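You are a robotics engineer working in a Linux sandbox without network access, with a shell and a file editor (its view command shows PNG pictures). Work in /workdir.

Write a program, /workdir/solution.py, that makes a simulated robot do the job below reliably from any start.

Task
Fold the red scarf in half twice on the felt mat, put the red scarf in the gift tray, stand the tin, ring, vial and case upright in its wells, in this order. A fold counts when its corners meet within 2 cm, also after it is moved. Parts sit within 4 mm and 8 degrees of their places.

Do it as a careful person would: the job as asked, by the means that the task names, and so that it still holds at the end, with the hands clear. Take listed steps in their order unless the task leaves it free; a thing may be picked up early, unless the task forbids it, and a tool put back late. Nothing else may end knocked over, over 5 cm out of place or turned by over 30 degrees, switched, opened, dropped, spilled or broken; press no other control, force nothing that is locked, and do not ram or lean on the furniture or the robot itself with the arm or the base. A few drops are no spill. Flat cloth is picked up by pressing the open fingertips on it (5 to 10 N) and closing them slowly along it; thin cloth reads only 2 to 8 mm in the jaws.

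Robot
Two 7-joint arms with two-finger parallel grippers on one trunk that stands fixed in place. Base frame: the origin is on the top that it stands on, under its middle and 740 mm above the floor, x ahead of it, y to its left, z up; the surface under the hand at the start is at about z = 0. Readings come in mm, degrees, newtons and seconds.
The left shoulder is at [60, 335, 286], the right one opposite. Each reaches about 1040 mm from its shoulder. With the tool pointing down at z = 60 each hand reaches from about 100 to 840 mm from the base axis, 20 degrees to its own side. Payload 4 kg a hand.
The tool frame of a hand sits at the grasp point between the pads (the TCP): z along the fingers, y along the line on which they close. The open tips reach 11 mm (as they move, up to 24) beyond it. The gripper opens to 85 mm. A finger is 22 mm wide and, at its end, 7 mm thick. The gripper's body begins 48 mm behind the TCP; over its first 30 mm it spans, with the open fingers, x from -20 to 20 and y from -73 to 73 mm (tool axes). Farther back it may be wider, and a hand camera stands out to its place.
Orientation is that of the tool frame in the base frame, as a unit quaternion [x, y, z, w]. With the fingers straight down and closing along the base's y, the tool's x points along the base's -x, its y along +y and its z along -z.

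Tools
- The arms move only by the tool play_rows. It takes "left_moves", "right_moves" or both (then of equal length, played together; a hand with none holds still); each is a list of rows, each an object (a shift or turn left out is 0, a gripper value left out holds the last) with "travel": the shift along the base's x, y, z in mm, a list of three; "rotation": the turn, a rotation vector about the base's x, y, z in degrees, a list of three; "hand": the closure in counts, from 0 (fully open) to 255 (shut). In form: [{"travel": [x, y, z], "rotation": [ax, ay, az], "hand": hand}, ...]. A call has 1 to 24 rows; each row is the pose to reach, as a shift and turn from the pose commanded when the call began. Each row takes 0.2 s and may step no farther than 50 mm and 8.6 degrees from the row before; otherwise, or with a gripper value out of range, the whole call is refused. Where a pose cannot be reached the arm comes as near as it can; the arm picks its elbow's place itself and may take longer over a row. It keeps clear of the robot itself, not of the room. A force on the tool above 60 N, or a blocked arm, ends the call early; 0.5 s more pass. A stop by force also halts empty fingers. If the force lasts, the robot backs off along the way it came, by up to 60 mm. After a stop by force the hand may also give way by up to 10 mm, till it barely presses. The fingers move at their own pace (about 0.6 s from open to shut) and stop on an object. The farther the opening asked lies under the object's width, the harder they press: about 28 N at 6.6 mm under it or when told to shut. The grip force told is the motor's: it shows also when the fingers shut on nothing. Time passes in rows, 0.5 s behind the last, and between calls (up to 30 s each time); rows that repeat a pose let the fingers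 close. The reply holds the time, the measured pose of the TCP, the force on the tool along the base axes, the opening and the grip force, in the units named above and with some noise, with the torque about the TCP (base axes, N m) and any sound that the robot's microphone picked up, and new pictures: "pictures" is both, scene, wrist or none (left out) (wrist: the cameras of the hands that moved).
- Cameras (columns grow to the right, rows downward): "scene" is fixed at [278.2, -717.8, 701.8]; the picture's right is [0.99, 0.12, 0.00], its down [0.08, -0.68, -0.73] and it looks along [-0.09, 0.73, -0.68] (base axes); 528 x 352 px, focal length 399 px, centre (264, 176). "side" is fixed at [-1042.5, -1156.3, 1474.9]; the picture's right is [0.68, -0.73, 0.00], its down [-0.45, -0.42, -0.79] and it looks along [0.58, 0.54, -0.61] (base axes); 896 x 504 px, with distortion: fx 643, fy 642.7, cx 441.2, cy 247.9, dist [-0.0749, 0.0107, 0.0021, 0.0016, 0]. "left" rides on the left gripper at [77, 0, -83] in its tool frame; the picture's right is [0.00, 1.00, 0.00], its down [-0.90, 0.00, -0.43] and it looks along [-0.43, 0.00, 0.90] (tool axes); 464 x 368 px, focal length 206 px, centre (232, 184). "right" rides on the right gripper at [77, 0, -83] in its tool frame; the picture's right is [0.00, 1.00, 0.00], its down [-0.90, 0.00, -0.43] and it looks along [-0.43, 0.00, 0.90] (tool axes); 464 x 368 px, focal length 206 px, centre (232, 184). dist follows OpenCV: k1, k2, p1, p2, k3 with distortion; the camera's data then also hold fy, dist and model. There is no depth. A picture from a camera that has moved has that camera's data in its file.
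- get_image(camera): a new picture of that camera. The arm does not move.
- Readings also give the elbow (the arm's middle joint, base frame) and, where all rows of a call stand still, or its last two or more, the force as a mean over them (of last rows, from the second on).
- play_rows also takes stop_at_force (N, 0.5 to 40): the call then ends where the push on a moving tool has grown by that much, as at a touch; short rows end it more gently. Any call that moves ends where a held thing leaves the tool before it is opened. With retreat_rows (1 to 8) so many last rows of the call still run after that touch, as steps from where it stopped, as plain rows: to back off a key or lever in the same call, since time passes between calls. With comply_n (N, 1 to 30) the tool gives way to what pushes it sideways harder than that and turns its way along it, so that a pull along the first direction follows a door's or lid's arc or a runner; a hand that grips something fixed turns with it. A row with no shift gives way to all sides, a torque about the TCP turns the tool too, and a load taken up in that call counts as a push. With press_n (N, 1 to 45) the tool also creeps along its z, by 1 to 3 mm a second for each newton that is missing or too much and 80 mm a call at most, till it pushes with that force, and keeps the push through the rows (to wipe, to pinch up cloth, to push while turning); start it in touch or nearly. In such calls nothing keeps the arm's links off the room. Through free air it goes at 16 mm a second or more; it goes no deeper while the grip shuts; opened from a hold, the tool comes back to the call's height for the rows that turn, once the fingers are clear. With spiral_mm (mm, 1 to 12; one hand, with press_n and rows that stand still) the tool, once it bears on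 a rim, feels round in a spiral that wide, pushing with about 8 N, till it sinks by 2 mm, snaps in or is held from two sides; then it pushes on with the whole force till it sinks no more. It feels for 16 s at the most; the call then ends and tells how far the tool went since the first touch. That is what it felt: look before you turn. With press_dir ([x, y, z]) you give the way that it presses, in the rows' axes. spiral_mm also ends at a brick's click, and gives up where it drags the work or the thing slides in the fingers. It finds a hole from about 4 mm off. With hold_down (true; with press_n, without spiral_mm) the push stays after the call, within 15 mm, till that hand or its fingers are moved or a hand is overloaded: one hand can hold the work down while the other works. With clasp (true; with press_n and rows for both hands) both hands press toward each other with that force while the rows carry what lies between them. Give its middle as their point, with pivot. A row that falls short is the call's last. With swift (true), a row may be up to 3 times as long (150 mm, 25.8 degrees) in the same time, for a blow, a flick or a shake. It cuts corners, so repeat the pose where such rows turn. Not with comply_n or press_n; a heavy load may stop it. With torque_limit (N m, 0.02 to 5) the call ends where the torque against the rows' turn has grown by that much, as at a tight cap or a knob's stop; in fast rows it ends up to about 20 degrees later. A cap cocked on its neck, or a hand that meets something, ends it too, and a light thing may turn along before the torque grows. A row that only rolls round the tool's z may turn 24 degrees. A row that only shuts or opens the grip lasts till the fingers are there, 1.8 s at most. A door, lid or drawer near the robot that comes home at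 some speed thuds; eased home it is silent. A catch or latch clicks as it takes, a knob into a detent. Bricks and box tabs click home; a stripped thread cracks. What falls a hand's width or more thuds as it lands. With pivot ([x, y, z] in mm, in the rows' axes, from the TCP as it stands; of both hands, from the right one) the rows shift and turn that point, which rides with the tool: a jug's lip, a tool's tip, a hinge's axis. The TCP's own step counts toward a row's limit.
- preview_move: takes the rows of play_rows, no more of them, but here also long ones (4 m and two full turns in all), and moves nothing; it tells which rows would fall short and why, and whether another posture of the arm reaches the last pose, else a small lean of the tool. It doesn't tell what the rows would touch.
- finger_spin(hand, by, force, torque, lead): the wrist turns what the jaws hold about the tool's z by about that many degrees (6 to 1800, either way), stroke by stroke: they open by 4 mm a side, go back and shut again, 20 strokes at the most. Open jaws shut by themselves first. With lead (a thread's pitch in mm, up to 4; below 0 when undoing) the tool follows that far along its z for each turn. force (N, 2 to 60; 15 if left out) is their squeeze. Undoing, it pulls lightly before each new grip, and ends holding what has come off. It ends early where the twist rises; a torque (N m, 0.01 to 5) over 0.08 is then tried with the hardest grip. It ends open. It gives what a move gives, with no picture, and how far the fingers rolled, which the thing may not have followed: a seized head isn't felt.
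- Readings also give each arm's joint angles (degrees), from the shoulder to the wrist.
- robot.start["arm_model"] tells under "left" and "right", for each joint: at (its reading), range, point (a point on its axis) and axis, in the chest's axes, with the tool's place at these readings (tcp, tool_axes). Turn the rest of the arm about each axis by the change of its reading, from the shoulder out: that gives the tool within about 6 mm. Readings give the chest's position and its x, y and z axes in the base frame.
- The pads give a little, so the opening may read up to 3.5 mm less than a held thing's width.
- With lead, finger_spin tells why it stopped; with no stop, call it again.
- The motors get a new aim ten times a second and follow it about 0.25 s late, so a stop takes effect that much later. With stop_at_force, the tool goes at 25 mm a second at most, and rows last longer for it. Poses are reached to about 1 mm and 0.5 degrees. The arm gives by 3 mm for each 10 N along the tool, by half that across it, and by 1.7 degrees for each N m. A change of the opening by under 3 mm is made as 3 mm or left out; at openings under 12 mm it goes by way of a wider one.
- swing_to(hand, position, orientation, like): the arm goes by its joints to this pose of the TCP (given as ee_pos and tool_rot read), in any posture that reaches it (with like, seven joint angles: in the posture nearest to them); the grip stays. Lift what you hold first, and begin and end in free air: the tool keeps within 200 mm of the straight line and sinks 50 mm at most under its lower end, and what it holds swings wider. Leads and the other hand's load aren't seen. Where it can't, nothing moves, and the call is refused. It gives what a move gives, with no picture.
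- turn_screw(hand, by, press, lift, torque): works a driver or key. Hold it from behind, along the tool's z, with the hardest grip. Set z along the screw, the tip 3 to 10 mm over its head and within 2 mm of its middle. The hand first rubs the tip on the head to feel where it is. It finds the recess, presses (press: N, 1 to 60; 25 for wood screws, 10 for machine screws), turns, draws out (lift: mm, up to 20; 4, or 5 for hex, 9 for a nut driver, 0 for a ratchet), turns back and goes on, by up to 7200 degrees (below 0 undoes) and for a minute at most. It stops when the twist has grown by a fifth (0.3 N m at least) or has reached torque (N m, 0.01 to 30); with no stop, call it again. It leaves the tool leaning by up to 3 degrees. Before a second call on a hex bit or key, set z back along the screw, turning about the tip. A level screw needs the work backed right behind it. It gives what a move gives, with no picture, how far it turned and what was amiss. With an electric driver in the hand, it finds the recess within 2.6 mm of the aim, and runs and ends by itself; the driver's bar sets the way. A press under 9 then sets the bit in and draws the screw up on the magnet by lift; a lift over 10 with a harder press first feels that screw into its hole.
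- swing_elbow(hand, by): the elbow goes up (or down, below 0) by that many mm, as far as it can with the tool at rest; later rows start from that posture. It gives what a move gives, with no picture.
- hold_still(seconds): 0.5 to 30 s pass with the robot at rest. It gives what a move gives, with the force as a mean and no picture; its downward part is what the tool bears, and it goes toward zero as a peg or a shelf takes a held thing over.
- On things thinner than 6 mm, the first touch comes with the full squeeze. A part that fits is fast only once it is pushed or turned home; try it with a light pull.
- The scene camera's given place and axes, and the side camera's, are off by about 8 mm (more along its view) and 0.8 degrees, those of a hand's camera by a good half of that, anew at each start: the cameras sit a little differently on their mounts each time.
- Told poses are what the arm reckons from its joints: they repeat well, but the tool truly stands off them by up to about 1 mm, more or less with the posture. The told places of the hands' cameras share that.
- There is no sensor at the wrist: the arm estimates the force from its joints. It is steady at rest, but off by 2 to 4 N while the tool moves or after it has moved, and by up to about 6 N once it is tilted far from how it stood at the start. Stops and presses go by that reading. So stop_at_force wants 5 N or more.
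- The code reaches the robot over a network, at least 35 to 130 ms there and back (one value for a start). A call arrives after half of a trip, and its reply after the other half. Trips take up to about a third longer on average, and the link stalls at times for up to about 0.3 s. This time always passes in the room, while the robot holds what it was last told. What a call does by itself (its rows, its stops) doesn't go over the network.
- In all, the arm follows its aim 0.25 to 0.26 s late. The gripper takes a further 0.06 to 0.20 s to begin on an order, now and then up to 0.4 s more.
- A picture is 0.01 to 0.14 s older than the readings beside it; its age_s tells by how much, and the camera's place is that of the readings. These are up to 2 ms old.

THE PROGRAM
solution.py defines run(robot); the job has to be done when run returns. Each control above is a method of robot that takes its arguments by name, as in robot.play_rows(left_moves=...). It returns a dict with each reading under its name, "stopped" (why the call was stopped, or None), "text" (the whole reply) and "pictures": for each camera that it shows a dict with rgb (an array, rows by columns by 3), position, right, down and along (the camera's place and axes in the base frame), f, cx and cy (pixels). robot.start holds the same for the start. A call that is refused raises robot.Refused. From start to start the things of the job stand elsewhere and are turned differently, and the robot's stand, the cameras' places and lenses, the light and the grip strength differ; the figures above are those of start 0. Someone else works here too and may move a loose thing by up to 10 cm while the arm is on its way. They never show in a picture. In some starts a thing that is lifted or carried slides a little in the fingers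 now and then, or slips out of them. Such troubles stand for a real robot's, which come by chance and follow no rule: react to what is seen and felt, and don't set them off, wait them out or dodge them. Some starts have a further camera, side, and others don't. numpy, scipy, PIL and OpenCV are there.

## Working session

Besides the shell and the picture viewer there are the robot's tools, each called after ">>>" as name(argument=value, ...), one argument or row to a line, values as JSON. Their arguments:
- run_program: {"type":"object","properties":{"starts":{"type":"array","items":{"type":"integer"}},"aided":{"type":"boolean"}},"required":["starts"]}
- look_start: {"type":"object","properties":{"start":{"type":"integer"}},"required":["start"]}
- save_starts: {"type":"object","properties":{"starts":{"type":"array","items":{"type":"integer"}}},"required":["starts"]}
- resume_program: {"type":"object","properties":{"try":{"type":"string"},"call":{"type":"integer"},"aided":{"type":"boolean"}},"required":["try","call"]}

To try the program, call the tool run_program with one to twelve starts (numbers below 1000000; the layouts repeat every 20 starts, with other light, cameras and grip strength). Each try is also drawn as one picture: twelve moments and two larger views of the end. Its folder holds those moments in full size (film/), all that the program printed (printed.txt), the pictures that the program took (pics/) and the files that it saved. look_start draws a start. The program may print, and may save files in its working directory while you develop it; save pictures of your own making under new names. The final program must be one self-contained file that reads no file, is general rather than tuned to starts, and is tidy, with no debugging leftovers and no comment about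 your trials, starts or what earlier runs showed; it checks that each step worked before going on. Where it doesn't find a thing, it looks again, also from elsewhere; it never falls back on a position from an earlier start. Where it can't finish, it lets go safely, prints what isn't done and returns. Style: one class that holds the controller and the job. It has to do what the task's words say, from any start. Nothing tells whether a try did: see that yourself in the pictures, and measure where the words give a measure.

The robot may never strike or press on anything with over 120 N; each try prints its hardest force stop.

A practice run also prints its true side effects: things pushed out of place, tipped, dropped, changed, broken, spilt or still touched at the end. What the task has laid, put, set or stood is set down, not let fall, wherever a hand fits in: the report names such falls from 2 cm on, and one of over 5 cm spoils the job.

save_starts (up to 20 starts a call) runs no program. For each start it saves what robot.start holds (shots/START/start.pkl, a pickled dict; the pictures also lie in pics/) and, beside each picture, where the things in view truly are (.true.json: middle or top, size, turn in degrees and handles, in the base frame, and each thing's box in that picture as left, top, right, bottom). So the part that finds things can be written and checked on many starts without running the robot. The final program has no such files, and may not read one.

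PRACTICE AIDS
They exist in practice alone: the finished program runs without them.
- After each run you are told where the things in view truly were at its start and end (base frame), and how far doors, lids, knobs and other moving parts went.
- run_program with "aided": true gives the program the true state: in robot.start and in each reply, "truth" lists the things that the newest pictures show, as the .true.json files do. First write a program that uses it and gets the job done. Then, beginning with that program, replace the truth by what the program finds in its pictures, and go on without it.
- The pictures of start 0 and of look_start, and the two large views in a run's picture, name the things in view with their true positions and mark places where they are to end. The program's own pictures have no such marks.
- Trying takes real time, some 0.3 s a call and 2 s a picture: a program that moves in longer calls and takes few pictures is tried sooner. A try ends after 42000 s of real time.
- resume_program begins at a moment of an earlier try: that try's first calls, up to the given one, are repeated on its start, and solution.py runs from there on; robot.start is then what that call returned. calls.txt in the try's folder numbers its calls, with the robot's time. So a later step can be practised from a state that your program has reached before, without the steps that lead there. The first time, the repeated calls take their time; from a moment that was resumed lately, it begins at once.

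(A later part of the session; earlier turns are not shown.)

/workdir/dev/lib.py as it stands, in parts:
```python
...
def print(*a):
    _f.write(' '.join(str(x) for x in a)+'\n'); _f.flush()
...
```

>>> run_program(
  starts=[1032,1033,1034,1035,1036,1037,1038,1039,1040,1041,1042,1043],
)

```text
start 1032: the program ran to its end; ended at 344 s after 187 calls; force stops 0; side effects: none; picture: runs/226_start1032/film.png
truly, at the start (base frame, mm): red scarf middle [350.0, 3.0, 3.0], its own corners [[170.0, 183.0, 3.0], [170.0, -177.0, 3.0], [530.0, -177.0, 3.0], [530.0, 183.0, 3.0]], 100% lying open; felt mat top [410.0, 23.0, 3.0], turned 90.0 degrees; gift tray top [242.0, -387.0, 4.0], turned 90.0 degrees; hair pin tin middle [75.0, -614.0, 13.0], turned 163.0 degrees; wooden scarf ring middle [369.0, -690.0, 13.0], turned 30.0 degrees; glitter vial middle [469.0, -695.0, 21.0], turned -77.0 degrees; brooch case middle [290.0, -664.0, 15.0], turned -11.0 degrees; bare hair stick middle [182.0, -796.0, 22.0], turned -90.0 degrees; bare hair stick middle [182.0, -834.0, 22.0], turned -90.0 degrees; stick rest middle [160.0, -835.0, 11.0], turned -90.0 degrees; bare hair stick middle [182.0, -872.0, 22.0], turned -90.0 degrees; gift tray middle [242.0, -427.0, 15.0], turned -90.0 degrees
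truly, at the end (base frame, mm): red scarf middle [242.0, -384.0, 8.0], its own corners [[326.0, -468.0, 6.0], [322.0, -467.0, 4.0], [320.0, -471.0, 5.0], [321.0, -468.0, 5.0]], 21% lying open; felt mat top [410.0, 23.0, 3.0], turned 90.0 degrees; gift tray top [243.0, -387.0, 4.0], turned 89.0 degrees; hair pin tin middle [314.0, -535.0, 21.0], turned -107.0 degrees; wooden scarf ring middle [257.0, -535.0, 21.0], turned -61.0 degrees; glitter vial middle [214.0, -533.0, 29.0], turned -168.0 degrees; brooch case middle [163.0, -532.0, 23.0], turned -90.0 degrees; gift tray middle [242.0, -427.0, 15.0], turned -91.0 degrees; small wicker basket middle [457.0, -438.0, 20.0], turned -92.0 degrees; bare hair stick middle [182.0, -796.0, 22.0], turned -90.0 degrees; folded teal t-shirt middle [295.0, 418.0, 31.0], turned -89.0 degrees; folded teal t-shirt middle [305.0, 422.0, 10.0], turned -91.0 degrees; bare hair stick middle [182.0, -834.0, 22.0], turned -90.0 degrees; stick rest middle [160.0, -835.0, 11.0], turned -90.0 degrees; bare hair stick middle [182.0, -872.0, 22.0], turned -90.0 degrees; teal t-shirt middle [598.0, 502.0, 40.0], its own corners (two of the hem, then the upper outer ends) [[519.0, 497.0, 9.0], [591.0, 506.0, 9.0], [647.0, 404.0, 9.0], [543.0, 579.0, 9.0]], the middle of its top edge [682.0, 480.0, 13.0], 20% lying open
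The scarf lies folded in the tray and the four parts stand in their wells.

start 1033: the program ran to its end; ended at 335 s after 190 calls; force stops 0; side effects: none; picture: runs/226_start1033/film.png
truly, at the start (base frame, mm): red scarf middle [400.0, 53.0, 3.0], its own corners [[220.0, 233.0, 3.0], [220.0, -127.0, 3.0], [580.0, -127.0, 3.0], [580.0, 233.0, 3.0]], 100% lying open; felt mat top [460.0, 73.0, 3.0], turned 90.0 degrees; gift tray top [292.0, -338.0, 4.0], turned 90.0 degrees; hair pin tin middle [490.0, -626.0, 13.0], turned -103.0 degrees; wooden scarf ring middle [248.0, -629.0, 13.0], turned 62.0 degrees; glitter vial middle [131.0, -597.0, 21.0], turned -55.0 degrees; brooch case middle [358.0, -616.0, 15.0], turned -176.0 degrees; bare hair stick middle [232.0, -785.0, 22.0], turned -90.0 degrees; bare hair stick middle [232.0, -747.0, 22.0], turned -90.0 degrees; bare hair stick middle [232.0, -823.0, 22.0], turned -90.0 degrees; stick rest middle [210.0, -785.0, 11.0], turned -90.0 degrees; pearl bead middle [210.0, -930.0, 11.0], turned -90.0 degrees; pearl bead middle [260.0, -930.0, 11.0], turned -90.0 degrees; spacer bead middle [160.0, -930.0, 8.0], turned -90.0 degrees; bead tray middle [210.0, -1030.0, 5.0], turned -90.0 degrees
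truly, at the end (base frame, mm): red scarf middle [285.0, -332.0, 10.0], its own corners [[365.0, -415.0, 5.0], [372.0, -403.0, 4.0], [368.0, -413.0, 5.0], [364.0, -415.0, 5.0]], 19% lying open; felt mat top [460.0, 73.0, 3.0], turned 90.0 degrees; gift tray top [293.0, -339.0, 4.0], turned 90.0 degrees; hair pin tin middle [368.0, -485.0, 21.0], turned 168.0 degrees; wooden scarf ring middle [310.0, -486.0, 21.0], turned -28.0 degrees; glitter vial middle [267.0, -484.0, 29.0], turned 35.0 degrees; brooch case middle [217.0, -485.0, 23.0], turned 90.0 degrees; gift tray middle [293.0, -379.0, 15.0], turned -90.0 degrees; bare hair stick middle [232.0, -747.0, 22.0], turned -90.0 degrees; small wicker basket middle [560.0, -394.0, 20.0], turned -97.0 degrees; folded teal t-shirt middle [345.0, 468.0, 31.0], turned -89.0 degrees; bare hair stick middle [232.0, -785.0, 22.0], turned -90.0 degrees; folded teal t-shirt middle [355.0, 472.0, 10.0], turned -91.0 degrees; stick rest middle [210.0, -785.0, 11.0], turned -90.0 degrees; bare hair stick middle [232.0, -823.0, 22.0], turned -90.0 degrees
The scarf lies folded in the tray and the four parts stand in their wells.

start 1034: the program ran to its end; ended at 385 s after 207 calls; force stops 0; side effects: none; picture: runs/226_start1034/film.png
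truly, at the start (base frame, mm): red scarf middle [400.0, 53.0, 3.0], its own corners [[220.0, 233.0, 3.0], [220.0, -127.0, 3.0], [580.0, -127.0, 3.0], [580.0, 233.0, 3.0]], 100% lying open; felt mat top [460.0, 73.0, 3.0], turned 90.0 degrees; gift tray top [292.0, -337.0, 4.0], turned 90.0 degrees; hair pin tin middle [150.0, -597.0, 13.0], turned -50.0 degrees; wooden scarf ring middle [526.0, -609.0, 13.0], turned 136.0 degrees; glitter vial middle [460.0, -618.0, 21.0], turned 139.0 degrees; brooch case middle [389.0, -598.0, 15.0], turned -114.0 degrees; gift tray middle [292.0, -377.0, 15.0], turned -90.0 degrees; small wicker basket middle [496.0, -387.0, 20.0], turned -90.0 degrees; bare hair stick middle [232.0, -746.0, 22.0], turned -90.0 degrees; bare hair stick middle [232.0, -784.0, 22.0], turned -90.0 degrees; stick rest middle [210.0, -785.0, 11.0], turned -90.0 degrees
truly, at the end (base frame, mm): red scarf middle [286.0, -332.0, 9.0], its own corners [[364.0, -422.0, 11.0], [367.0, -410.0, 4.0], [366.0, -414.0, 5.0], [362.0, -418.0, 10.0]], 20% lying open; felt mat top [460.0, 73.0, 3.0], turned 90.0 degrees; gift tray top [293.0, -338.0, 4.0], turned 90.0 degrees; hair pin tin middle [367.0, -485.0, 21.0], turned 40.0 degrees; wooden scarf ring middle [311.0, -486.0, 21.0], turned 45.0 degrees; glitter vial middle [266.0, -485.0, 29.0], turned 49.0 degrees; brooch case middle [217.0, -487.0, 23.0], turned -180.0 degrees; gift tray middle [293.0, -378.0, 15.0], turned -90.0 degrees; small wicker basket middle [496.0, -387.0, 20.0], turned -90.0 degrees; bare hair stick middle [232.0, -746.0, 22.0], turned -90.0 degrees; folded teal t-shirt middle [345.0, 468.0, 31.0], turned -89.0 degrees; bare hair stick middle [232.0, -784.0, 22.0], turned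 -90.0 degrees; folded teal t-shirt middle [355.0, 472.0, 10.0], turned -91.0 degrees; stick rest middle [210.0, -785.0, 11.0], turned -90.0 degrees; bare hair stick middle [232.0, -822.0, 22.0], turned -90.0 degrees
The scarf lies folded in the tray and the four parts stand in their wells.

start 1035: the program ran to its end; ended at 373 s after 203 calls; force stops 0; side effects: none; picture: runs/226_start1035/film.png
truly, at the start (base frame, mm): red scarf middle [350.0, 3.0, 3.0], its own corners [[170.0, 183.0, 3.0], [170.0, -177.0, 3.0], [530.0, -177.0, 3.0], [530.0, 183.0, 3.0]], 100% lying open; felt mat top [410.0, 23.0, 3.0], turned 90.0 degrees; gift tray top [242.0, -387.0, 4.0], turned 90.0 degrees; hair pin tin middle [44.0, -629.0, 13.0], turned 74.0 degrees; wooden scarf ring middle [260.0, -647.0, 13.0], turned -21.0 degrees; glitter vial middle [366.0, -710.0, 21.0], turned 144.0 degrees; brooch case middle [429.0, -690.0, 15.0], turned -3.0 degrees; bare hair stick middle [182.0, -796.0, 22.0], turned -90.0 degrees; bare hair stick middle [182.0, -834.0, 22.0], turned -90.0 degrees; bare hair stick middle [182.0, -872.0, 22.0], turned -90.0 degrees; stick rest middle [160.0, -835.0, 11.0], turned -90.0 degrees; pearl bead middle [210.0, -980.0, 11.0], turned -90.0 degrees; pearl bead middle [160.0, -980.0, 11.0], turned -90.0 degrees; spacer bead middle [110.0, -980.0, 8.0], turned -90.0 degrees; bead tray middle [160.0, -1080.0, 5.0], turned -90.0 degrees; gift tray middle [242.0, -427.0, 15.0], turned -90.0 degrees
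truly, at the end (base frame, mm): red scarf middle [238.0, -383.0, 9.0], its own corners [[322.0, -466.0, 11.0], [325.0, -457.0, 4.0], [318.0, -468.0, 5.0], [319.0, -466.0, 8.0]], 20% lying open; felt mat top [410.0, 23.0, 3.0], turned 90.0 degrees; gift tray top [245.0, -390.0, 4.0], turned 89.0 degrees; hair pin tin middle [316.0, -537.0, 21.0], turned 165.0 degrees; wooden scarf ring middle [258.0, -537.0, 21.0], turned -110.0 degrees; glitter vial middle [215.0, -536.0, 29.0], turned 81.0 degrees; brooch case middle [165.0, -536.0, 23.0], turned -91.0 degrees; gift tray middle [244.0, -429.0, 15.0], turned -91.0 degrees; small wicker basket middle [490.0, -452.0, 20.0], turned -93.0 degrees; bare hair stick middle [182.0, -796.0, 22.0], turned -90.0 degrees; folded teal t-shirt middle [295.0, 418.0, 31.0], turned -89.0 degrees; folded teal t-shirt middle [305.0, 422.0, 10.0], turned -91.0 degrees; bare hair stick middle [182.0, -834.0, 22.0], turned -90.0 degrees; stick rest middle [160.0, -835.0, 11.0], turned -90.0 degrees; bare hair stick middle [182.0, -872.0, 22.0], turned -90.0 degrees; teal t-shirt middle [598.0, 502.0, 40.0], its own corners (two of the hem, then the upper outer ends) [[519.0, 497.0, 9.0], [591.0, 506.0, 9.0], [647.0, 404.0, 9.0], [543.0, 579.0, 9.0]], the middle of its top edge [682.0, 480.0, 13.0], 20% lying open
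The scarf lies folded in the tray and the four parts stand in their wells.

start 1036: the program ran to its end; ended at 356 s after 191 calls; force stops 0; side effects: none; picture: runs/226_start1036/film.png
truly, at the start (base frame, mm): red scarf middle [400.0, 303.0, 3.0], its own corners [[220.0, 483.0, 3.0], [220.0, 123.0, 3.0], [580.0, 123.0, 3.0], [580.0, 483.0, 3.0]], 100% lying open; felt mat top [460.0, 323.0, 3.0], turned 90.0 degrees; gift tray top [292.0, -87.0, 4.0], turned 90.0 degrees; hair pin tin middle [237.0, -346.0, 13.0], turned -85.0 degrees; wooden scarf ring middle [433.0, -378.0, 13.0], turned 1.0 degrees; glitter vial middle [605.0, -348.0, 21.0], turned -138.0 degrees; brooch case middle [329.0, -384.0, 15.0], turned 121.0 degrees; small wicker basket middle [496.0, -137.0, 20.0], turned -90.0 degrees; bare hair stick middle [232.0, -496.0, 22.0], turned -90.0 degrees; bare hair stick middle [232.0, -534.0, 22.0], turned -90.0 degrees; hair stick pattern card middle [619.0, -695.0, 133.0], turned -90.0 degrees; gift tray middle [292.0, -127.0, 15.0], turned -90.0 degrees; bare hair stick middle [232.0, -572.0, 22.0], turned -90.0 degrees; stick rest middle [210.0, -535.0, 11.0], turned -90.0 degrees
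truly, at the end (base frame, mm): red scarf middle [285.0, -87.0, 8.0], its own corners [[365.0, -172.0, 5.0], [362.0, -171.0, 4.0], [361.0, -175.0, 4.0], [363.0, -172.0, 5.0]], 21% lying open; felt mat top [460.0, 323.0, 3.0], turned 90.0 degrees; gift tray top [293.0, -87.0, 4.0], turned 90.0 degrees; hair pin tin middle [367.0, -234.0, 21.0], turned -56.0 degrees; wooden scarf ring middle [309.0, -233.0, 21.0], turned -89.0 degrees; glitter vial middle [264.0, -233.0, 29.0], turned 132.0 degrees; brooch case middle [214.0, -232.0, 23.0], turned 180.0 degrees; gift tray middle [292.0, -127.0, 15.0], turned -90.0 degrees; small wicker basket middle [496.0, -137.0, 20.0], turned -90.0 degrees; bare hair stick middle [232.0, -496.0, 22.0], turned -90.0 degrees; bare hair stick middle [232.0, -534.0, 22.0], turned -90.0 degrees; stick rest middle [210.0, -535.0, 11.0], turned -90.0 degrees; folded teal t-shirt middle [345.0, 718.0, 31.0], turned -89.0 degrees; bare hair stick middle [232.0, -572.0, 22.0], turned -90.0 degrees; folded teal t-shirt middle [355.0, 722.0, 10.0], turned -91.0 degrees
The scarf lies folded in the tray and the four parts stand in their wells.

start 1037: the program ran to its end; ended at 780 s after 445 calls; force stops 0; side effects: none; picture: runs/226_start1037/film.png
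truly, at the start (base frame, mm): red scarf middle [400.0, 353.0, 3.0], its own corners [[220.0, 533.0, 3.0], [220.0, 173.0, 3.0], [580.0, 173.0, 3.0], [580.0, 533.0, 3.0]], 100% lying open; felt mat top [460.0, 373.0, 3.0], turned 90.0 degrees; gift tray top [292.0, -37.0, 4.0], turned 90.0 degrees; hair pin tin middle [339.0, -333.0, 13.0], turned 129.0 degrees; wooden scarf ring middle [109.0, -187.0, 13.0], turned 130.0 degrees; glitter vial middle [527.0, -282.0, 21.0], turned -107.0 degrees; brooch case middle [194.0, -327.0, 15.0], turned -143.0 degrees; small wicker basket middle [516.0, -85.0, 20.0], turned -87.0 degrees; gift tray middle [292.0, -77.0, 15.0], turned -90.0 degrees; bare hair stick middle [232.0, -446.0, 22.0], turned -90.0 degrees; bare hair stick middle [232.0, -484.0, 22.0], turned -90.0 degrees; stick rest middle [210.0, -485.0, 11.0], turned -90.0 degrees; bare hair stick middle [232.0, -522.0, 22.0], turned -90.0 degrees; hair stick pattern card middle [619.0, -645.0, 133.0], turned -90.0 degrees
truly, at the end (base frame, mm): red scarf middle [291.0, -36.0, 8.0], its own corners [[373.0, -122.0, 6.0], [365.0, -120.0, 4.0], [369.0, -126.0, 5.0], [368.0, -124.0, 5.0]], 21% lying open; felt mat top [460.0, 373.0, 3.0], turned 90.0 degrees; gift tray top [293.0, -38.0, 4.0], turned 90.0 degrees; hair pin tin middle [368.0, -185.0, 21.0], turned 39.0 degrees; wooden scarf ring middle [116.0, -163.0, 16.0], turned 165.0 degrees; glitter vial middle [527.0, -282.0, 21.0], turned -107.0 degrees; brooch case middle [194.0, -327.0, 15.0], turned -143.0 degrees; small wicker basket middle [516.0, -85.0, 20.0], turned -87.0 degrees; gift tray middle [293.0, -78.0, 15.0], turned -90.0 degrees; folded teal t-shirt middle [345.0, 768.0, 31.0], turned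 -89.0 degrees; bare hair stick middle [232.0, -446.0, 22.0], turned -90.0 degrees; folded teal t-shirt middle [355.0, 772.0, 10.0], turned -91.0 degrees; bare hair stick middle [232.0, -484.0, 22.0], turned -90.0 degrees; stick rest middle [210.0, -485.0, 11.0], turned -90.0 degrees
Stopped: the ring is not in sight. Not done: ring, vial, case.

start 1038: the program ran to its end; ended at 474 s after 282 calls; force stops 0; side effects: none; picture: runs/226_start1038/film.png
truly, at the start (base frame, mm): red scarf middle [350.0, 353.0, 3.0], its own corners [[170.0, 533.0, 3.0], [170.0, 173.0, 3.0], [530.0, 173.0, 3.0], [530.0, 533.0, 3.0]], 100% lying open; felt mat top [410.0, 373.0, 3.0], turned 90.0 degrees; gift tray top [242.0, -37.0, 4.0], turned 90.0 degrees; hair pin tin middle [373.0, -303.0, 13.0], turned -97.0 degrees; wooden scarf ring middle [189.0, -349.0, 13.0], turned 143.0 degrees; glitter vial middle [449.0, -348.0, 21.0], turned 24.0 degrees; brooch case middle [179.0, -275.0, 15.0], turned -66.0 degrees; small wicker basket middle [482.0, -85.0, 20.0], turned -90.0 degrees; gift tray middle [242.0, -77.0, 15.0], turned -90.0 degrees; hair stick pattern card middle [569.0, -645.0, 133.0], turned -90.0 degrees
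truly, at the end (base frame, mm): red scarf middle [241.0, -40.0, 8.0], its own corners [[321.0, -130.0, 5.0], [301.0, -135.0, 4.0], [309.0, -137.0, 5.0], [315.0, -129.0, 5.0]], 21% lying open; felt mat top [410.0, 373.0, 3.0], turned 90.0 degrees; gift tray top [244.0, -39.0, 4.0], turned 90.0 degrees; hair pin tin middle [319.0, -185.0, 21.0], turned 172.0 degrees; wooden scarf ring middle [261.0, -186.0, 21.0], turned 173.0 degrees; glitter vial middle [217.0, -186.0, 29.0], turned -61.0 degrees; brooch case middle [167.0, -185.0, 23.0], turned 90.0 degrees; gift tray middle [244.0, -79.0, 15.0], turned -90.0 degrees; small wicker basket middle [482.0, -85.0, 20.0], turned -90.0 degrees; bare hair stick middle [182.0, -446.0, 22.0], turned -90.0 degrees; bare hair stick middle [182.0, -484.0, 22.0], turned -90.0 degrees; stick rest middle [160.0, -485.0, 11.0], turned -90.0 degrees; folded teal t-shirt middle [295.0, 768.0, 31.0], turned -89.0 degrees; bare hair stick middle [182.0, -522.0, 22.0], turned -90.0 degrees; folded teal t-shirt middle [305.0, 772.0, 10.0], turned -91.0 degrees
The scarf lies folded in the tray and the four parts stand in their wells.

start 1039: the program ran to its end; ended at 388 s after 206 calls; force stops 0; side effects: none; picture: runs/226_start1039/film.png
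truly, at the start (base frame, mm): red scarf middle [350.0, 3.0, 3.0], its own corners [[170.0, 183.0, 3.0], [170.0, -177.0, 3.0], [530.0, -177.0, 3.0], [530.0, 183.0, 3.0]], 100% lying open; felt mat top [410.0, 23.0, 3.0], turned 90.0 degrees; gift tray top [242.0, -388.0, 4.0], turned 90.0 degrees; hair pin tin middle [191.0, -637.0, 13.0], turned 131.0 degrees; wooden scarf ring middle [418.0, -670.0, 13.0], turned 155.0 degrees; glitter vial middle [38.0, -626.0, 21.0], turned -22.0 degrees; brooch case middle [319.0, -651.0, 15.0], turned -34.0 degrees; bare hair stick middle [182.0, -797.0, 22.0], turned -90.0 degrees; bare hair stick middle [182.0, -835.0, 22.0], turned -90.0 degrees; stick rest middle [160.0, -835.0, 11.0], turned -90.0 degrees; bare hair stick middle [182.0, -873.0, 22.0], turned -90.0 degrees; gift tray middle [242.0, -428.0, 15.0], turned -90.0 degrees; spacer bead middle [110.0, -980.0, 8.0], turned -90.0 degrees; pearl bead middle [160.0, -980.0, 11.0], turned -90.0 degrees
truly, at the end (base frame, mm): red scarf middle [249.0, -381.0, 9.0], its own corners [[333.0, -466.0, 5.0], [324.0, -458.0, 4.0], [324.0, -468.0, 5.0], [328.0, -466.0, 5.0]], 21% lying open; felt mat top [410.0, 23.0, 3.0], turned 90.0 degrees; gift tray top [248.0, -388.0, 4.0], turned 88.0 degrees; hair pin tin middle [318.0, -536.0, 21.0], turned 39.0 degrees; wooden scarf ring middle [260.0, -536.0, 21.0], turned 57.0 degrees; glitter vial middle [215.0, -533.0, 29.0], turned 67.0 degrees; brooch case middle [166.0, -533.0, 23.0], turned -91.0 degrees; gift tray middle [247.0, -428.0, 15.0], turned -92.0 degrees; small wicker basket middle [488.0, -452.0, 20.0], turned -83.0 degrees; bare hair stick middle [182.0, -797.0, 22.0], turned -90.0 degrees; folded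 teal t-shirt middle [295.0, 418.0, 31.0], turned -89.0 degrees; folded teal t-shirt middle [305.0, 422.0, 10.0], turned -91.0 degrees; bare hair stick middle [182.0, -835.0, 22.0], turned -90.0 degrees; stick rest middle [160.0, -835.0, 11.0], turned -90.0 degrees; bare hair stick middle [182.0, -873.0, 22.0], turned -90.0 degrees; teal t-shirt middle [598.0, 502.0, 40.0], its own corners (two of the hem, then the upper outer ends) [[519.0, 497.0, 9.0], [591.0, 506.0, 9.0], [647.0, 403.0, 9.0], [543.0, 579.0, 9.0]], the middle of its top edge [682.0, 479.0, 13.0], 20% lying open
The scarf lies folded in the tray and the four parts stand in their wells.

start 1040: the program ran to its end; ended at 355 s after 191 calls; force stops 0; side effects: none; picture: runs/226_start1040/film.png
truly, at the start (base frame, mm): red scarf middle [400.0, 353.0, 3.0], its own corners [[220.0, 533.0, 3.0], [220.0, 173.0, 3.0], [580.0, 173.0, 3.0], [580.0, 533.0, 3.0]], 100% lying open; felt mat top [460.0, 373.0, 3.0], turned 90.0 degrees; gift tray top [292.0, -37.0, 4.0], turned 90.0 degrees; hair pin tin middle [81.0, -224.0, 13.0], turned -163.0 degrees; wooden scarf ring middle [187.0, -309.0, 13.0], turned 4.0 degrees; glitter vial middle [101.0, -143.0, 21.0], turned -26.0 degrees; brooch case middle [392.0, -306.0, 15.0], turned -133.0 degrees; small wicker basket middle [504.0, -78.0, 20.0], turned -91.0 degrees; gift tray middle [292.0, -77.0, 15.0], turned -90.0 degrees; bare hair stick middle [232.0, -446.0, 22.0], turned -90.0 degrees; bare hair stick middle [232.0, -484.0, 22.0], turned -90.0 degrees
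truly, at the end (base frame, mm): red scarf middle [291.0, -37.0, 8.0], its own corners [[369.0, -126.0, 5.0], [373.0, -115.0, 4.0], [370.0, -122.0, 5.0], [367.0, -123.0, 5.0]], 21% lying open; felt mat top [460.0, 373.0, 3.0], turned 90.0 degrees; gift tray top [293.0, -40.0, 4.0], turned 90.0 degrees; hair pin tin middle [368.0, -187.0, 21.0], turned 104.0 degrees; wooden scarf ring middle [309.0, -188.0, 21.0], turned -12.0 degrees; glitter vial middle [266.0, -188.0, 29.0], turned -115.0 degrees; brooch case middle [216.0, -188.0, 23.0], turned 180.0 degrees; gift tray middle [293.0, -80.0, 15.0], turned -90.0 degrees; small wicker basket middle [504.0, -78.0, 20.0], turned -91.0 degrees; bare hair stick middle [232.0, -446.0, 22.0], turned -90.0 degrees; bare hair stick middle [232.0, -484.0, 22.0], turned -90.0 degrees; stick rest middle [210.0, -485.0, 11.0], turned -90.0 degrees; folded teal t-shirt middle [345.0, 768.0, 31.0], turned -89.0 degrees; bare hair stick middle [232.0, -522.0, 22.0], turned -90.0 degrees; folded teal t-shirt middle [355.0, 772.0, 10.0], turned -91.0 degrees
The scarf lies folded in the tray and the four parts stand in their wells.

start 1041: the program ran to its end; ended at 336 s after 192 calls; force stops 0; side effects: none; picture: runs/226_start1041/film.png
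truly, at the start (base frame, mm): red scarf middle [400.0, 353.0, 3.0], its own corners [[220.0, 533.0, 3.0], [220.0, 173.0, 3.0], [580.0, 173.0, 3.0], [580.0, 533.0, 3.0]], 100% lying open; felt mat top [460.0, 373.0, 3.0], turned 90.0 degrees; gift tray top [292.0, -38.0, 4.0], turned 90.0 degrees; hair pin tin middle [217.0, -318.0, 13.0], turned 50.0 degrees; wooden scarf ring middle [302.0, -302.0, 13.0], turned -33.0 degrees; glitter vial middle [503.0, -315.0, 21.0], turned 84.0 degrees; brooch case middle [396.0, -309.0, 15.0], turned -169.0 degrees; small wicker basket middle [566.0, -109.0, 20.0], turned -74.0 degrees; gift tray middle [292.0, -78.0, 15.0], turned -90.0 degrees; bare hair stick middle [232.0, -447.0, 22.0], turned -90.0 degrees; bare hair stick middle [232.0, -485.0, 22.0], turned -90.0 degrees; stick rest middle [210.0, -485.0, 11.0], turned -90.0 degrees; bare hair stick middle [232.0, -523.0, 22.0], turned -90.0 degrees; hair stick pattern card middle [619.0, -645.0, 133.0], turned -90.0 degrees
truly, at the end (base frame, mm): red scarf middle [295.0, -35.0, 8.0], its own corners [[382.0, -119.0, 5.0], [310.0, -59.0, 4.0], [369.0, -127.0, 4.0], [380.0, -121.0, 5.0]], 22% lying open; felt mat top [460.0, 373.0, 3.0], turned 90.0 degrees; gift tray top [293.0, -38.0, 4.0], turned 90.0 degrees; hair pin tin middle [367.0, -185.0, 21.0], turned 50.0 degrees; wooden scarf ring middle [309.0, -184.0, 21.0], turned -77.0 degrees; glitter vial middle [265.0, -185.0, 29.0], turned -10.0 degrees; brooch case middle [215.0, -185.0, 23.0], turned 90.0 degrees; gift tray middle [293.0, -78.0, 15.0], turned -90.0 degrees; bare hair stick middle [232.0, -447.0, 22.0], turned -90.0 degrees; small wicker basket middle [566.0, -109.0, 20.0], turned -74.0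 degrees; bare hair stick middle [232.0, -485.0, 22.0], turned -90.0 degrees; stick rest middle [210.0, -485.0, 11.0], turned -90.0 degrees; folded teal t-shirt middle [345.0, 768.0, 31.0], turned -89.0 degrees; bare hair stick middle [232.0, -523.0, 22.0], turned -90.0 degrees; folded teal t-shirt middle [355.0, 772.0, 10.0], turned -91.0 degrees
The scarf lies folded in the tray and the four parts stand in their wells.

start 1042: the program ran to its end; ended at 348 s after 190 calls; force stops 0; side effects: none; picture: runs/226_start1042/film.png
truly, at the start (base frame, mm): red scarf middle [400.0, 153.0, 3.0], its own corners [[220.0, 333.0, 3.0], [220.0, -27.0, 3.0], [580.0, -27.0, 3.0], [580.0, 333.0, 3.0]], 100% lying open; felt mat top [460.0, 173.0, 3.0], turned 90.0 degrees; gift tray top [292.0, -237.0, 4.0], turned 90.0 degrees; hair pin tin middle [545.0, -533.0, 13.0], turned -57.0 degrees; wooden scarf ring middle [162.0, -542.0, 13.0], turned -142.0 degrees; glitter vial middle [370.0, -502.0, 21.0], turned 82.0 degrees; brooch case middle [302.0, -531.0, 15.0], turned -171.0 degrees; small wicker basket middle [531.0, -291.0, 20.0], turned -88.0 degrees; bare hair stick middle [232.0, -646.0, 22.0], turned -90.0 degrees; hair stick pattern card middle [619.0, -845.0, 133.0], turned -90.0 degrees; bare hair stick middle [232.0, -684.0, 22.0], turned -90.0 degrees; gift tray middle [292.0, -277.0, 15.0], turned -90.0 degrees; bare hair stick middle [232.0, -722.0, 22.0], turned -90.0 degrees; stick rest middle [210.0, -685.0, 11.0], turned -90.0 degrees
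truly, at the end (base frame, mm): red scarf middle [285.0, -235.0, 8.0], its own corners [[370.0, -317.0, 6.0], [364.0, -315.0, 4.0], [358.0, -327.0, 5.0], [361.0, -321.0, 5.0]], 21% lying open; felt mat top [460.0, 173.0, 3.0], turned 90.0 degrees; gift tray top [293.0, -239.0, 4.0], turned 90.0 degrees; hair pin tin middle [366.0, -386.0, 21.0], turned -146.0 degrees; wooden scarf ring middle [309.0, -386.0, 21.0], turned -51.0 degrees; glitter vial middle [265.0, -386.0, 29.0], turned -8.0 degrees; brooch case middle [215.0, -385.0, 23.0], turned -90.0 degrees; gift tray middle [293.0, -279.0, 15.0], turned -90.0 degrees; small wicker basket middle [531.0, -291.0, 20.0], turned -88.0 degrees; bare hair stick middle [232.0, -646.0, 22.0], turned -90.0 degrees; bare hair stick middle [232.0, -684.0, 22.0], turned -90.0 degrees; stick rest middle [210.0, -685.0, 11.0], turned -90.0 degrees; folded teal t-shirt middle [345.0, 568.0, 31.0], turned -89.0 degrees; bare hair stick middle [232.0, -722.0, 22.0], turned -90.0 degrees; folded teal t-shirt middle [355.0, 572.0, 10.0], turned -91.0 degrees
The scarf lies folded in the tray and the four parts stand in their wells.

start 1043: the program ran to its end; ended at 346 s after 194 calls; force stops 0; side effects: none; picture: runs/226_start1043/film.png
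truly, at the start (base frame, mm): red scarf middle [400.0, 353.0, 3.0], its own corners [[220.0, 533.0, 3.0], [220.0, 173.0, 3.0], [580.0, 173.0, 3.0], [580.0, 533.0, 3.0]], 100% lying open; felt mat top [460.0, 373.0, 3.0], turned 90.0 degrees; gift tray top [292.0, -38.0, 4.0], turned 90.0 degrees; hair pin tin middle [21.0, -241.0, 13.0], turned 1.0 degrees; wooden scarf ring middle [322.0, -288.0, 13.0], turned 91.0 degrees; glitter vial middle [374.0, -270.0, 21.0], turned -58.0 degrees; brooch case middle [108.0, -138.0, 15.0], turned 102.0 degrees; small wicker basket middle [523.0, -125.0, 20.0], turned -90.0 degrees; gift tray middle [292.0, -78.0, 15.0], turned -90.0 degrees; bare hair stick middle [232.0, -447.0, 22.0], turned -90.0 degrees
truly, at the end (base frame, mm): red scarf middle [288.0, -35.0, 8.0], its own corners [[367.0, -120.0, 6.0], [367.0, -116.0, 4.0], [368.0, -123.0, 5.0], [362.0, -123.0, 5.0]], 20% lying open; felt mat top [460.0, 373.0, 3.0], turned 90.0 degrees; gift tray top [292.0, -39.0, 4.0], turned 90.0 degrees; hair pin tin middle [366.0, -185.0, 21.0], turned -89.0 degrees; wooden scarf ring middle [309.0, -186.0, 21.0], turned 15.0 degrees; glitter vial middle [264.0, -186.0, 29.0], turned -148.0 degrees; brooch case middle [215.0, -186.0, 23.0], turned 0.0 degrees; gift tray middle [292.0, -79.0, 15.0], turned -90.0 degrees; small wicker basket middle [523.0, -125.0, 20.0], turned -90.0 degrees; bare hair stick middle [232.0, -447.0, 22.0], turned -90.0 degrees; bare hair stick middle [232.0, -485.0, 22.0], turned -90.0 degrees; stick rest middle [210.0, -485.0, 11.0], turned -90.0 degrees; folded teal t-shirt middle [345.0, 768.0, 31.0], turned -89.0 degrees; bare hair stick middle [232.0, -523.0, 22.0], turned -90.0 degrees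; folded teal t-shirt middle [355.0, 772.0, 10.0], turned -91.0 degrees
The scarf lies folded in the tray and the four parts stand in their wells.
```

```bash
cd /workdir; cat sp.py; ls runs/226_start1037 runs/226_start1041; python3 - <<'E'
import numpy as np
R={1032:[[326,-468,6],[322,-467,4],[320,-471,5],[321,-468,5]],
1033:[[365,-415,5],[372,-403,4],[368,-413,5],[364,-415,5]],
1034:[[364,-422,11],[367,-410,4],[366,-414,5],[362,-418,10]],
1035:[[322,-466,11],[325,-457,4],[318,-468,5],[319,-466,8]],
1036:[[365,-172,5],[362,-171,4],[361,-175,4],[363,-172,5]],
1037:[[373,-122,6],[365,-120,4],[369,-126,5],[368,-124,5]],
1038:[[321,-130,5],[301,-135,4],[309,-137,5],[315,-129,5]],
1039:[[333,-466,5],[324,-458,4],[324,-468,5],[328,-466,5]],
1040:[[369,-126,5],[373,-115,4],[370,-122,5],[367,-123,5]],
1041:[[382,-119,5],[310,-59,4],[369,-127,4],[380,-121,5]],
1042:[[370,-317,6],[364,-315,4],[358,-327,5],[361,-321,5]],
1043:[[367,-120,6],[367,-116,4],[368,-123,5],[362,-123,5]]}
for k,C in R.items():
    C=np.array(C,float); print(k,round(max(np.linalg.norm(a-b) for a in C for b in C),1),(C-C[2])[:,:2].astype(int).tolist())
E
```

```text
import sys,json,numpy as np
for a in sys.argv[1:]:
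    C=np.array(json.loads(a),float); D=np.linalg.norm(C[:,None]-C,axis=2); print(round(D.max(),1),'pairs',round(max(D[0,1],D[1,2],D[2,3],D[0,3]),1),'xy',round(np.linalg.norm((C[:,None]-C)[...,:2],axis=2).max(),1))
runs/226_start1037:
calls.txt
film
film.png
pics
printed.txt
solution.py

runs/226_start1041:
calls.txt
film
film.png
pics
printed.txt
solution.py
1032 6.8 [[6, 3], [2, 4], [0, 0], [1, 3]]
1033 14.5 [[-3, -2], [4, 10], [0, 0], [-4, -2]]
1034 14.2 [[-2, -8], [1, 4], [0, 0], [-4, -4]]
1035 13.1 [[4, 2], [7, 11], [0, 0], [1, 2]]
1036 5.1 [[4, 3], [1, 4], [0, 0], [2, 3]]
1037 8.5 [[4, 4], [-4, 6], [0, 0], [-1, 2]]
1038 20.6 [[12, 7], [-8, 2], [0, 0], [6, 8]]
1039 12.1 [[9, 2], [0, 10], [0, 0], [4, 2]]
1040 11.7 [[-1, -4], [3, 7], [0, 0], [-3, -1]]
1041 93.7 [[13, 8], [-59, 68], [0, 0], [11, 6]]
1042 15.7 [[12, 10], [6, 12], [0, 0], [3, 6]]
1043 8.7 [[-1, 3], [-1, 7], [0, 0], [-6, 0]]
```

View /workdir/runs/226_start1037/film.png

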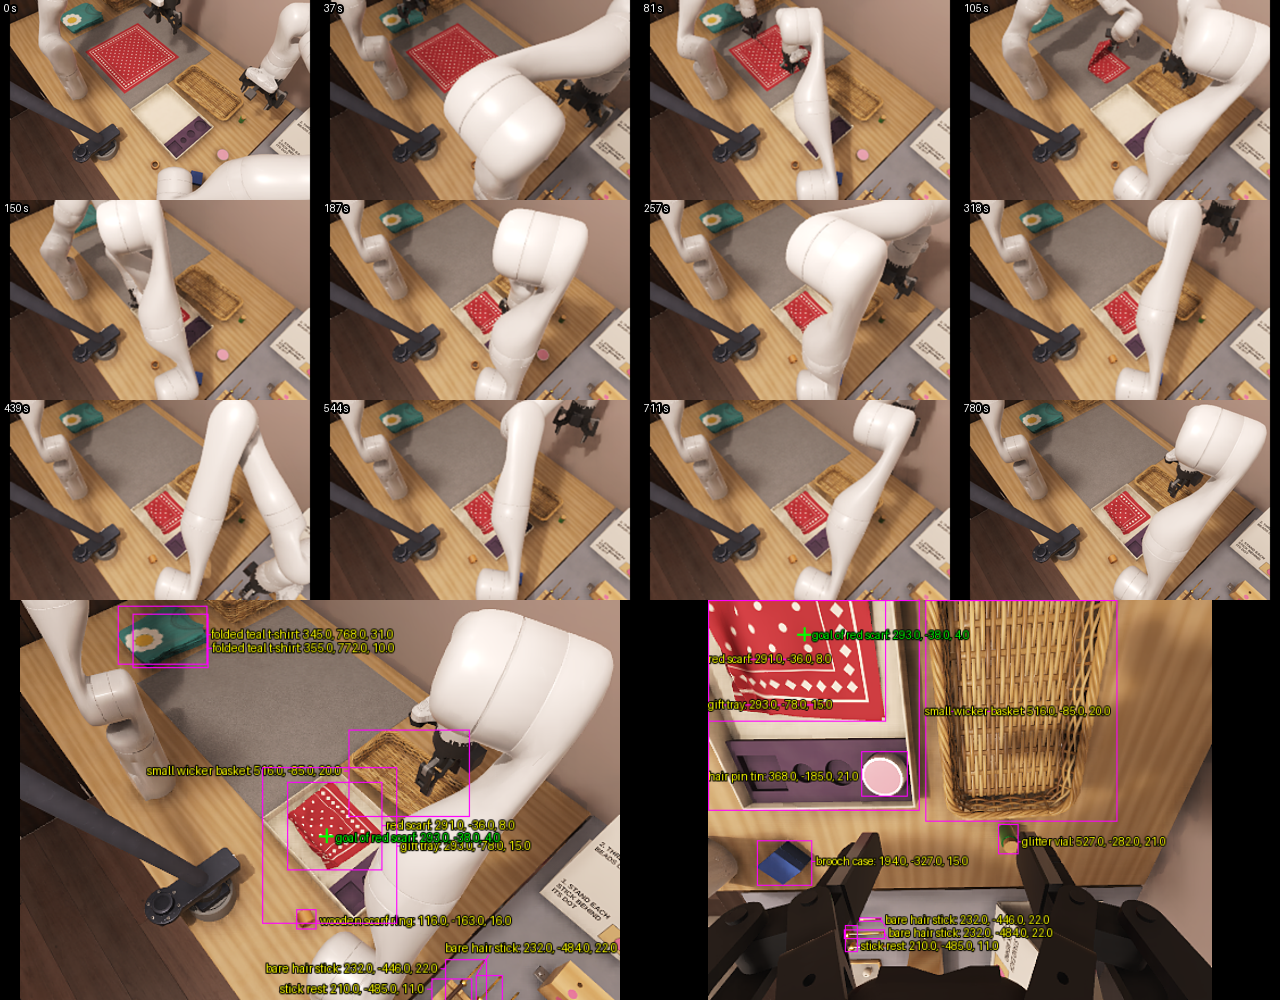

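```bash
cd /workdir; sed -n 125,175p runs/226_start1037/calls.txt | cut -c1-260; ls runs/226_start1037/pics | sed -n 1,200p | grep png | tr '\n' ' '
```

```text
125 233.8 s play_rows
126 234.8 s play_rows
127 236.2 s play_rows
128 236.9 s play_rows
129 237.9 s play_rows
130 239.1 s play_rows
131 240.2 s play_rows
132 241.0 s play_rows
133 243.0 s play_rows
134 243.7 s play_rows
135 246.9 s play_rows
136 247.7 s play_rows
137 248.6 s play_rows
138 251.8 s play_rows
139 252.5 s play_rows
140 253.7 s play_rows
141 256.7 s play_rows
142 257.4 s play_rows
143 258.8 s play_rows
144 259.6 s play_rows
145 262.4 s play_rows
146 263.1 s play_rows
147 266.6 s play_rows
148 267.4 s play_rows
149 270.7 s play_rows
150 272.2 s play_rows
151 276.4 s play_rows
152 277.1 s play_rows
153 278.3 s play_rows
154 280.8 s play_rows
155 281.5 s play_rows
156 282.7 s play_rows
157 283.5 s play_rows
158 286.1 s play_rows
159 287.6 s play_rows
160 290.5 s play_rows
161 291.3 s play_rows
162 293.9 s play_rows
163 294.7 s play_rows
164 299.7 s play_rows
165 300.5 s play_rows
166 301.8 s play_rows
167 304.6 s play_rows
168 305.3 s play_rows
169 306.9 s play_rows
170 307.7 s play_rows
171 310.4 s play_rows
172 311.9 s play_rows
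173 314.9 s play_rows
174 315.6 s play_rows
175 318.3 s play_rows
000_left.png 000_right.png 000_scene.png 000_side.png 009_left.png 010_right.png 013_left.png 016_left.png 018_left.png 021_left.png 025_right.png 027_right.png 030_right.png 032_right.png 043_left.png 044_right.png 058_right.png 066_right.png 069_right.png 079_right.png 088_right.png 101_right.png 114_right.png 117_right.png 120_right.png 122_right.png 124_right.png 130_right.png 135_right.png 142_right.png 145_right.png 148_right.png 150_right.png 156_right.png 162_right.png 165_right.png 168_right.png 172_right.png 174_right.png 176_right.png 178_right.png 181_right.png 183_right.png 186_right.png 188_right.png 191_right.png 193_right.png 195_right.png 197_right.png 201_right.png 203_right.png 205_right.png 207_right.png 210_right.png 212_right.png 215_right.png 217_right.png 219_right.png 222_right.png 224_right.png 226_right.png 229_right.png 231_right.png 233_right.png 236_right.png 238_right.png 240_right.png 243_right.png 245_right.png 248_right.png 250_right.png 252_right.png 254_right.png 257_right.png 260_right.png 262_right.png 264_right.png 266_right.png 268_right.png 272_right.png 274_right.png 276_right.png 278_right.png 280_right.png 282_right.png 286_right.png 288_right.png 290_right.png 292_right.png 294_right.png 296_right.png 300_right.png 302_right.png 304_right.png 306_right.png 308_right.png 310_right.png 314_right.png 316_right.png 318_right.png 
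```

View /workdir/runs/226_start1041/film.png

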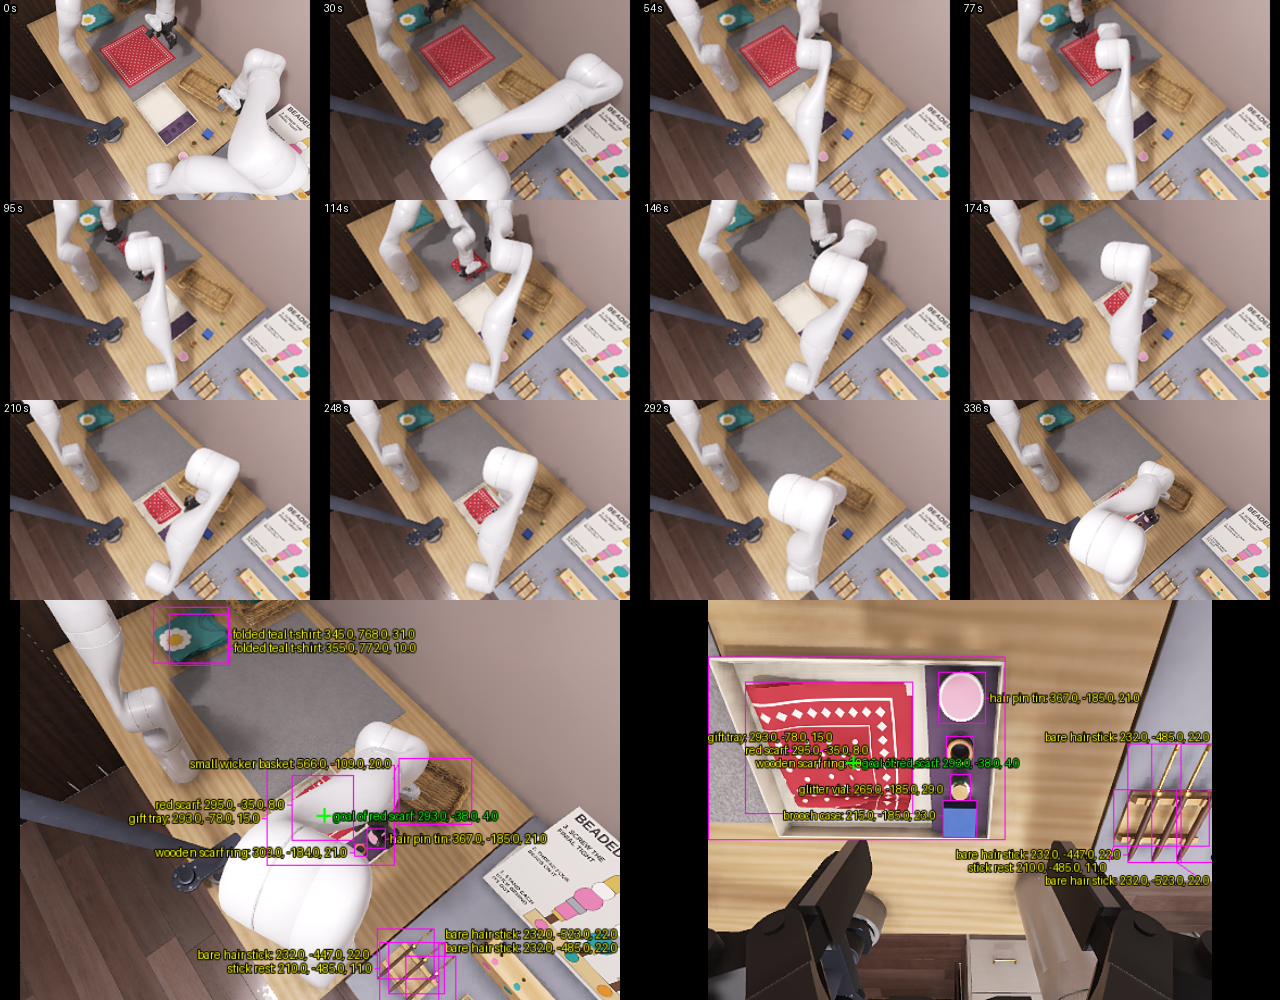

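```bash
cd /workdir && ls runs/226_start1041/pics/*.png | xargs -n1 basename | tr '\n' ' '; echo; ls runs/226_start1038/pics/*.png | xargs -n1 basename | tr '\n' ' '; cat sheet.py; P=runs/226_start1037/pics; python3 sheet.py t1.png 4 0.8 $P/135_right.png $P/142_right.png $P/145_right.png $P/148_right.png $P/150_right.png $P/156_right.png $P/162_right.png $P/165_right.png $P/168_right.png $P/172_right.png $P/174_right.png $P/176_right.png
```

```text
000_left.png 000_right.png 000_scene.png 000_side.png 009_left.png 010_right.png 013_left.png 016_left.png 018_left.png 021_left.png 025_right.png 027_right.png 030_right.png 032_right.png 043_left.png 044_right.png 058_right.png 065_right.png 069_right.png 078_right.png 088_right.png 100_right.png 114_right.png 116_right.png 119_right.png 122_right.png 124_right.png 129_right.png 134_right.png 142_right.png 144_right.png 147_right.png 149_right.png 155_right.png 159_right.png 167_right.png 169_right.png 172_right.png 175_right.png 177_right.png 179_right.png 185_right.png 188_right.png 196_right.png 198_right.png 201_right.png 203_right.png 209_right.png 213_right.png 222_right.png 224_right.png 
000_left.png 000_right.png 000_scene.png 000_side.png 009_left.png 010_right.png 013_left.png 016_left.png 018_left.png 021_left.png 025_right.png 027_right.png 030_right.png 032_right.png 043_left.png 044_right.png 059_right.png 065_right.png 069_right.png 078_right.png 088_right.png 100_right.png 114_right.png 116_right.png 119_right.png 122_right.png 124_right.png 129_right.png 133_right.png 141_right.png 143_right.png 146_right.png 148_right.png 154_right.png 157_right.png 165_right.png 167_right.png 171_right.png 173_right.png 176_right.png 178_right.png 184_right.png 187_right.png 196_right.png 198_right.png 201_right.png 203_right.png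 209_right.png 213_right.png 222_right.png 224_right.png 227_right.png 229_right.png 231_right.png 237_right.png 245_right.png 248_right.png 251_right.png 253_right.png 258_right.png 263_right.png 271_right.png 273_right.png 277_right.png 279_right.png 284_right.png 293_right.png 295_right.png 298_right.png 300_right.png 305_right.png 310_right.png 318_right.png 320_right.png import sys
from PIL import Image, ImageDraw
# usage: sheet.py out cols scale files...
import os
out,cols,sc=sys.argv[1],int(sys.argv[2]),float(sys.argv[3]); fs=[f for f in sys.argv[4:] if os.path.exists(f)]
ims=[Image.open(f).convert('RGB') for f in fs]
ims=[i.resize((int(i.width*sc),int(i.height*sc)),Image.LANCZOS) for i in ims]
w=max(i.width for i in ims);h=max(i.height for i in ims)
W=Image.new('RGB',(w*cols,h*((len(ims)+cols-1)//cols)))
for k,(i,f) in enumerate(zip(ims,fs)):
    ImageDraw.Draw(i).text((3,3),f[5:],fill=(255,255,0))
    W.paste(i,(w*(k%cols),h*(k//cols)))
W.save(out)
```

View /workdir/t1.png

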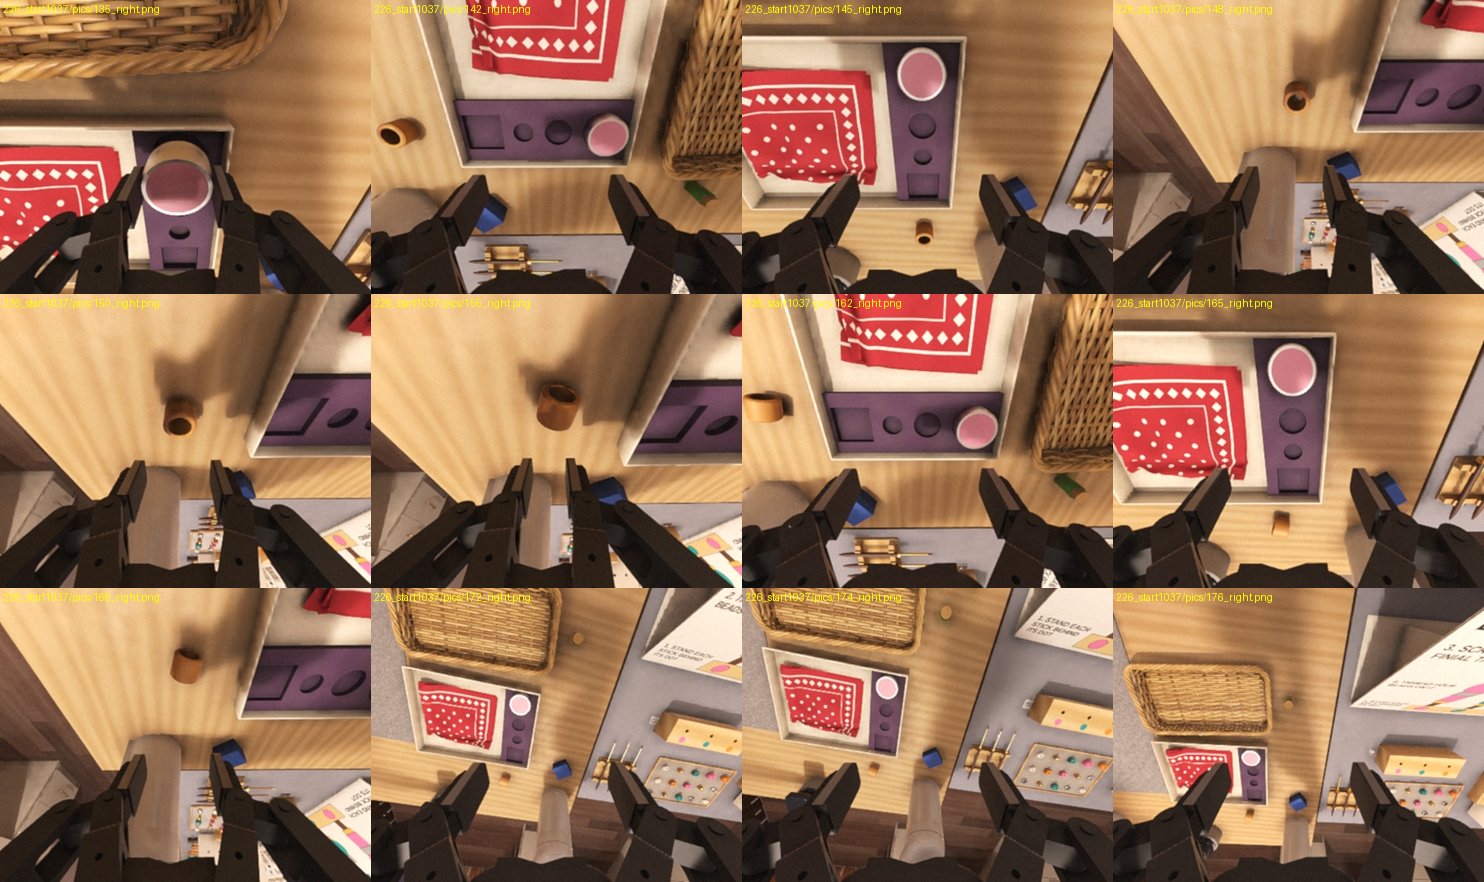

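```bash
cd /workdir && P=runs/226_start1041/pics; Q=runs/226_start1038/pics; python3 sheet.py t1.png 3 1.1 $P/058_right.png $P/069_right.png $P/078_right.png $P/088_right.png $P/100_right.png $P/116_right.png $Q/059_right.png $Q/078_right.png $Q/100_right.png
```

```text
(no output)
```

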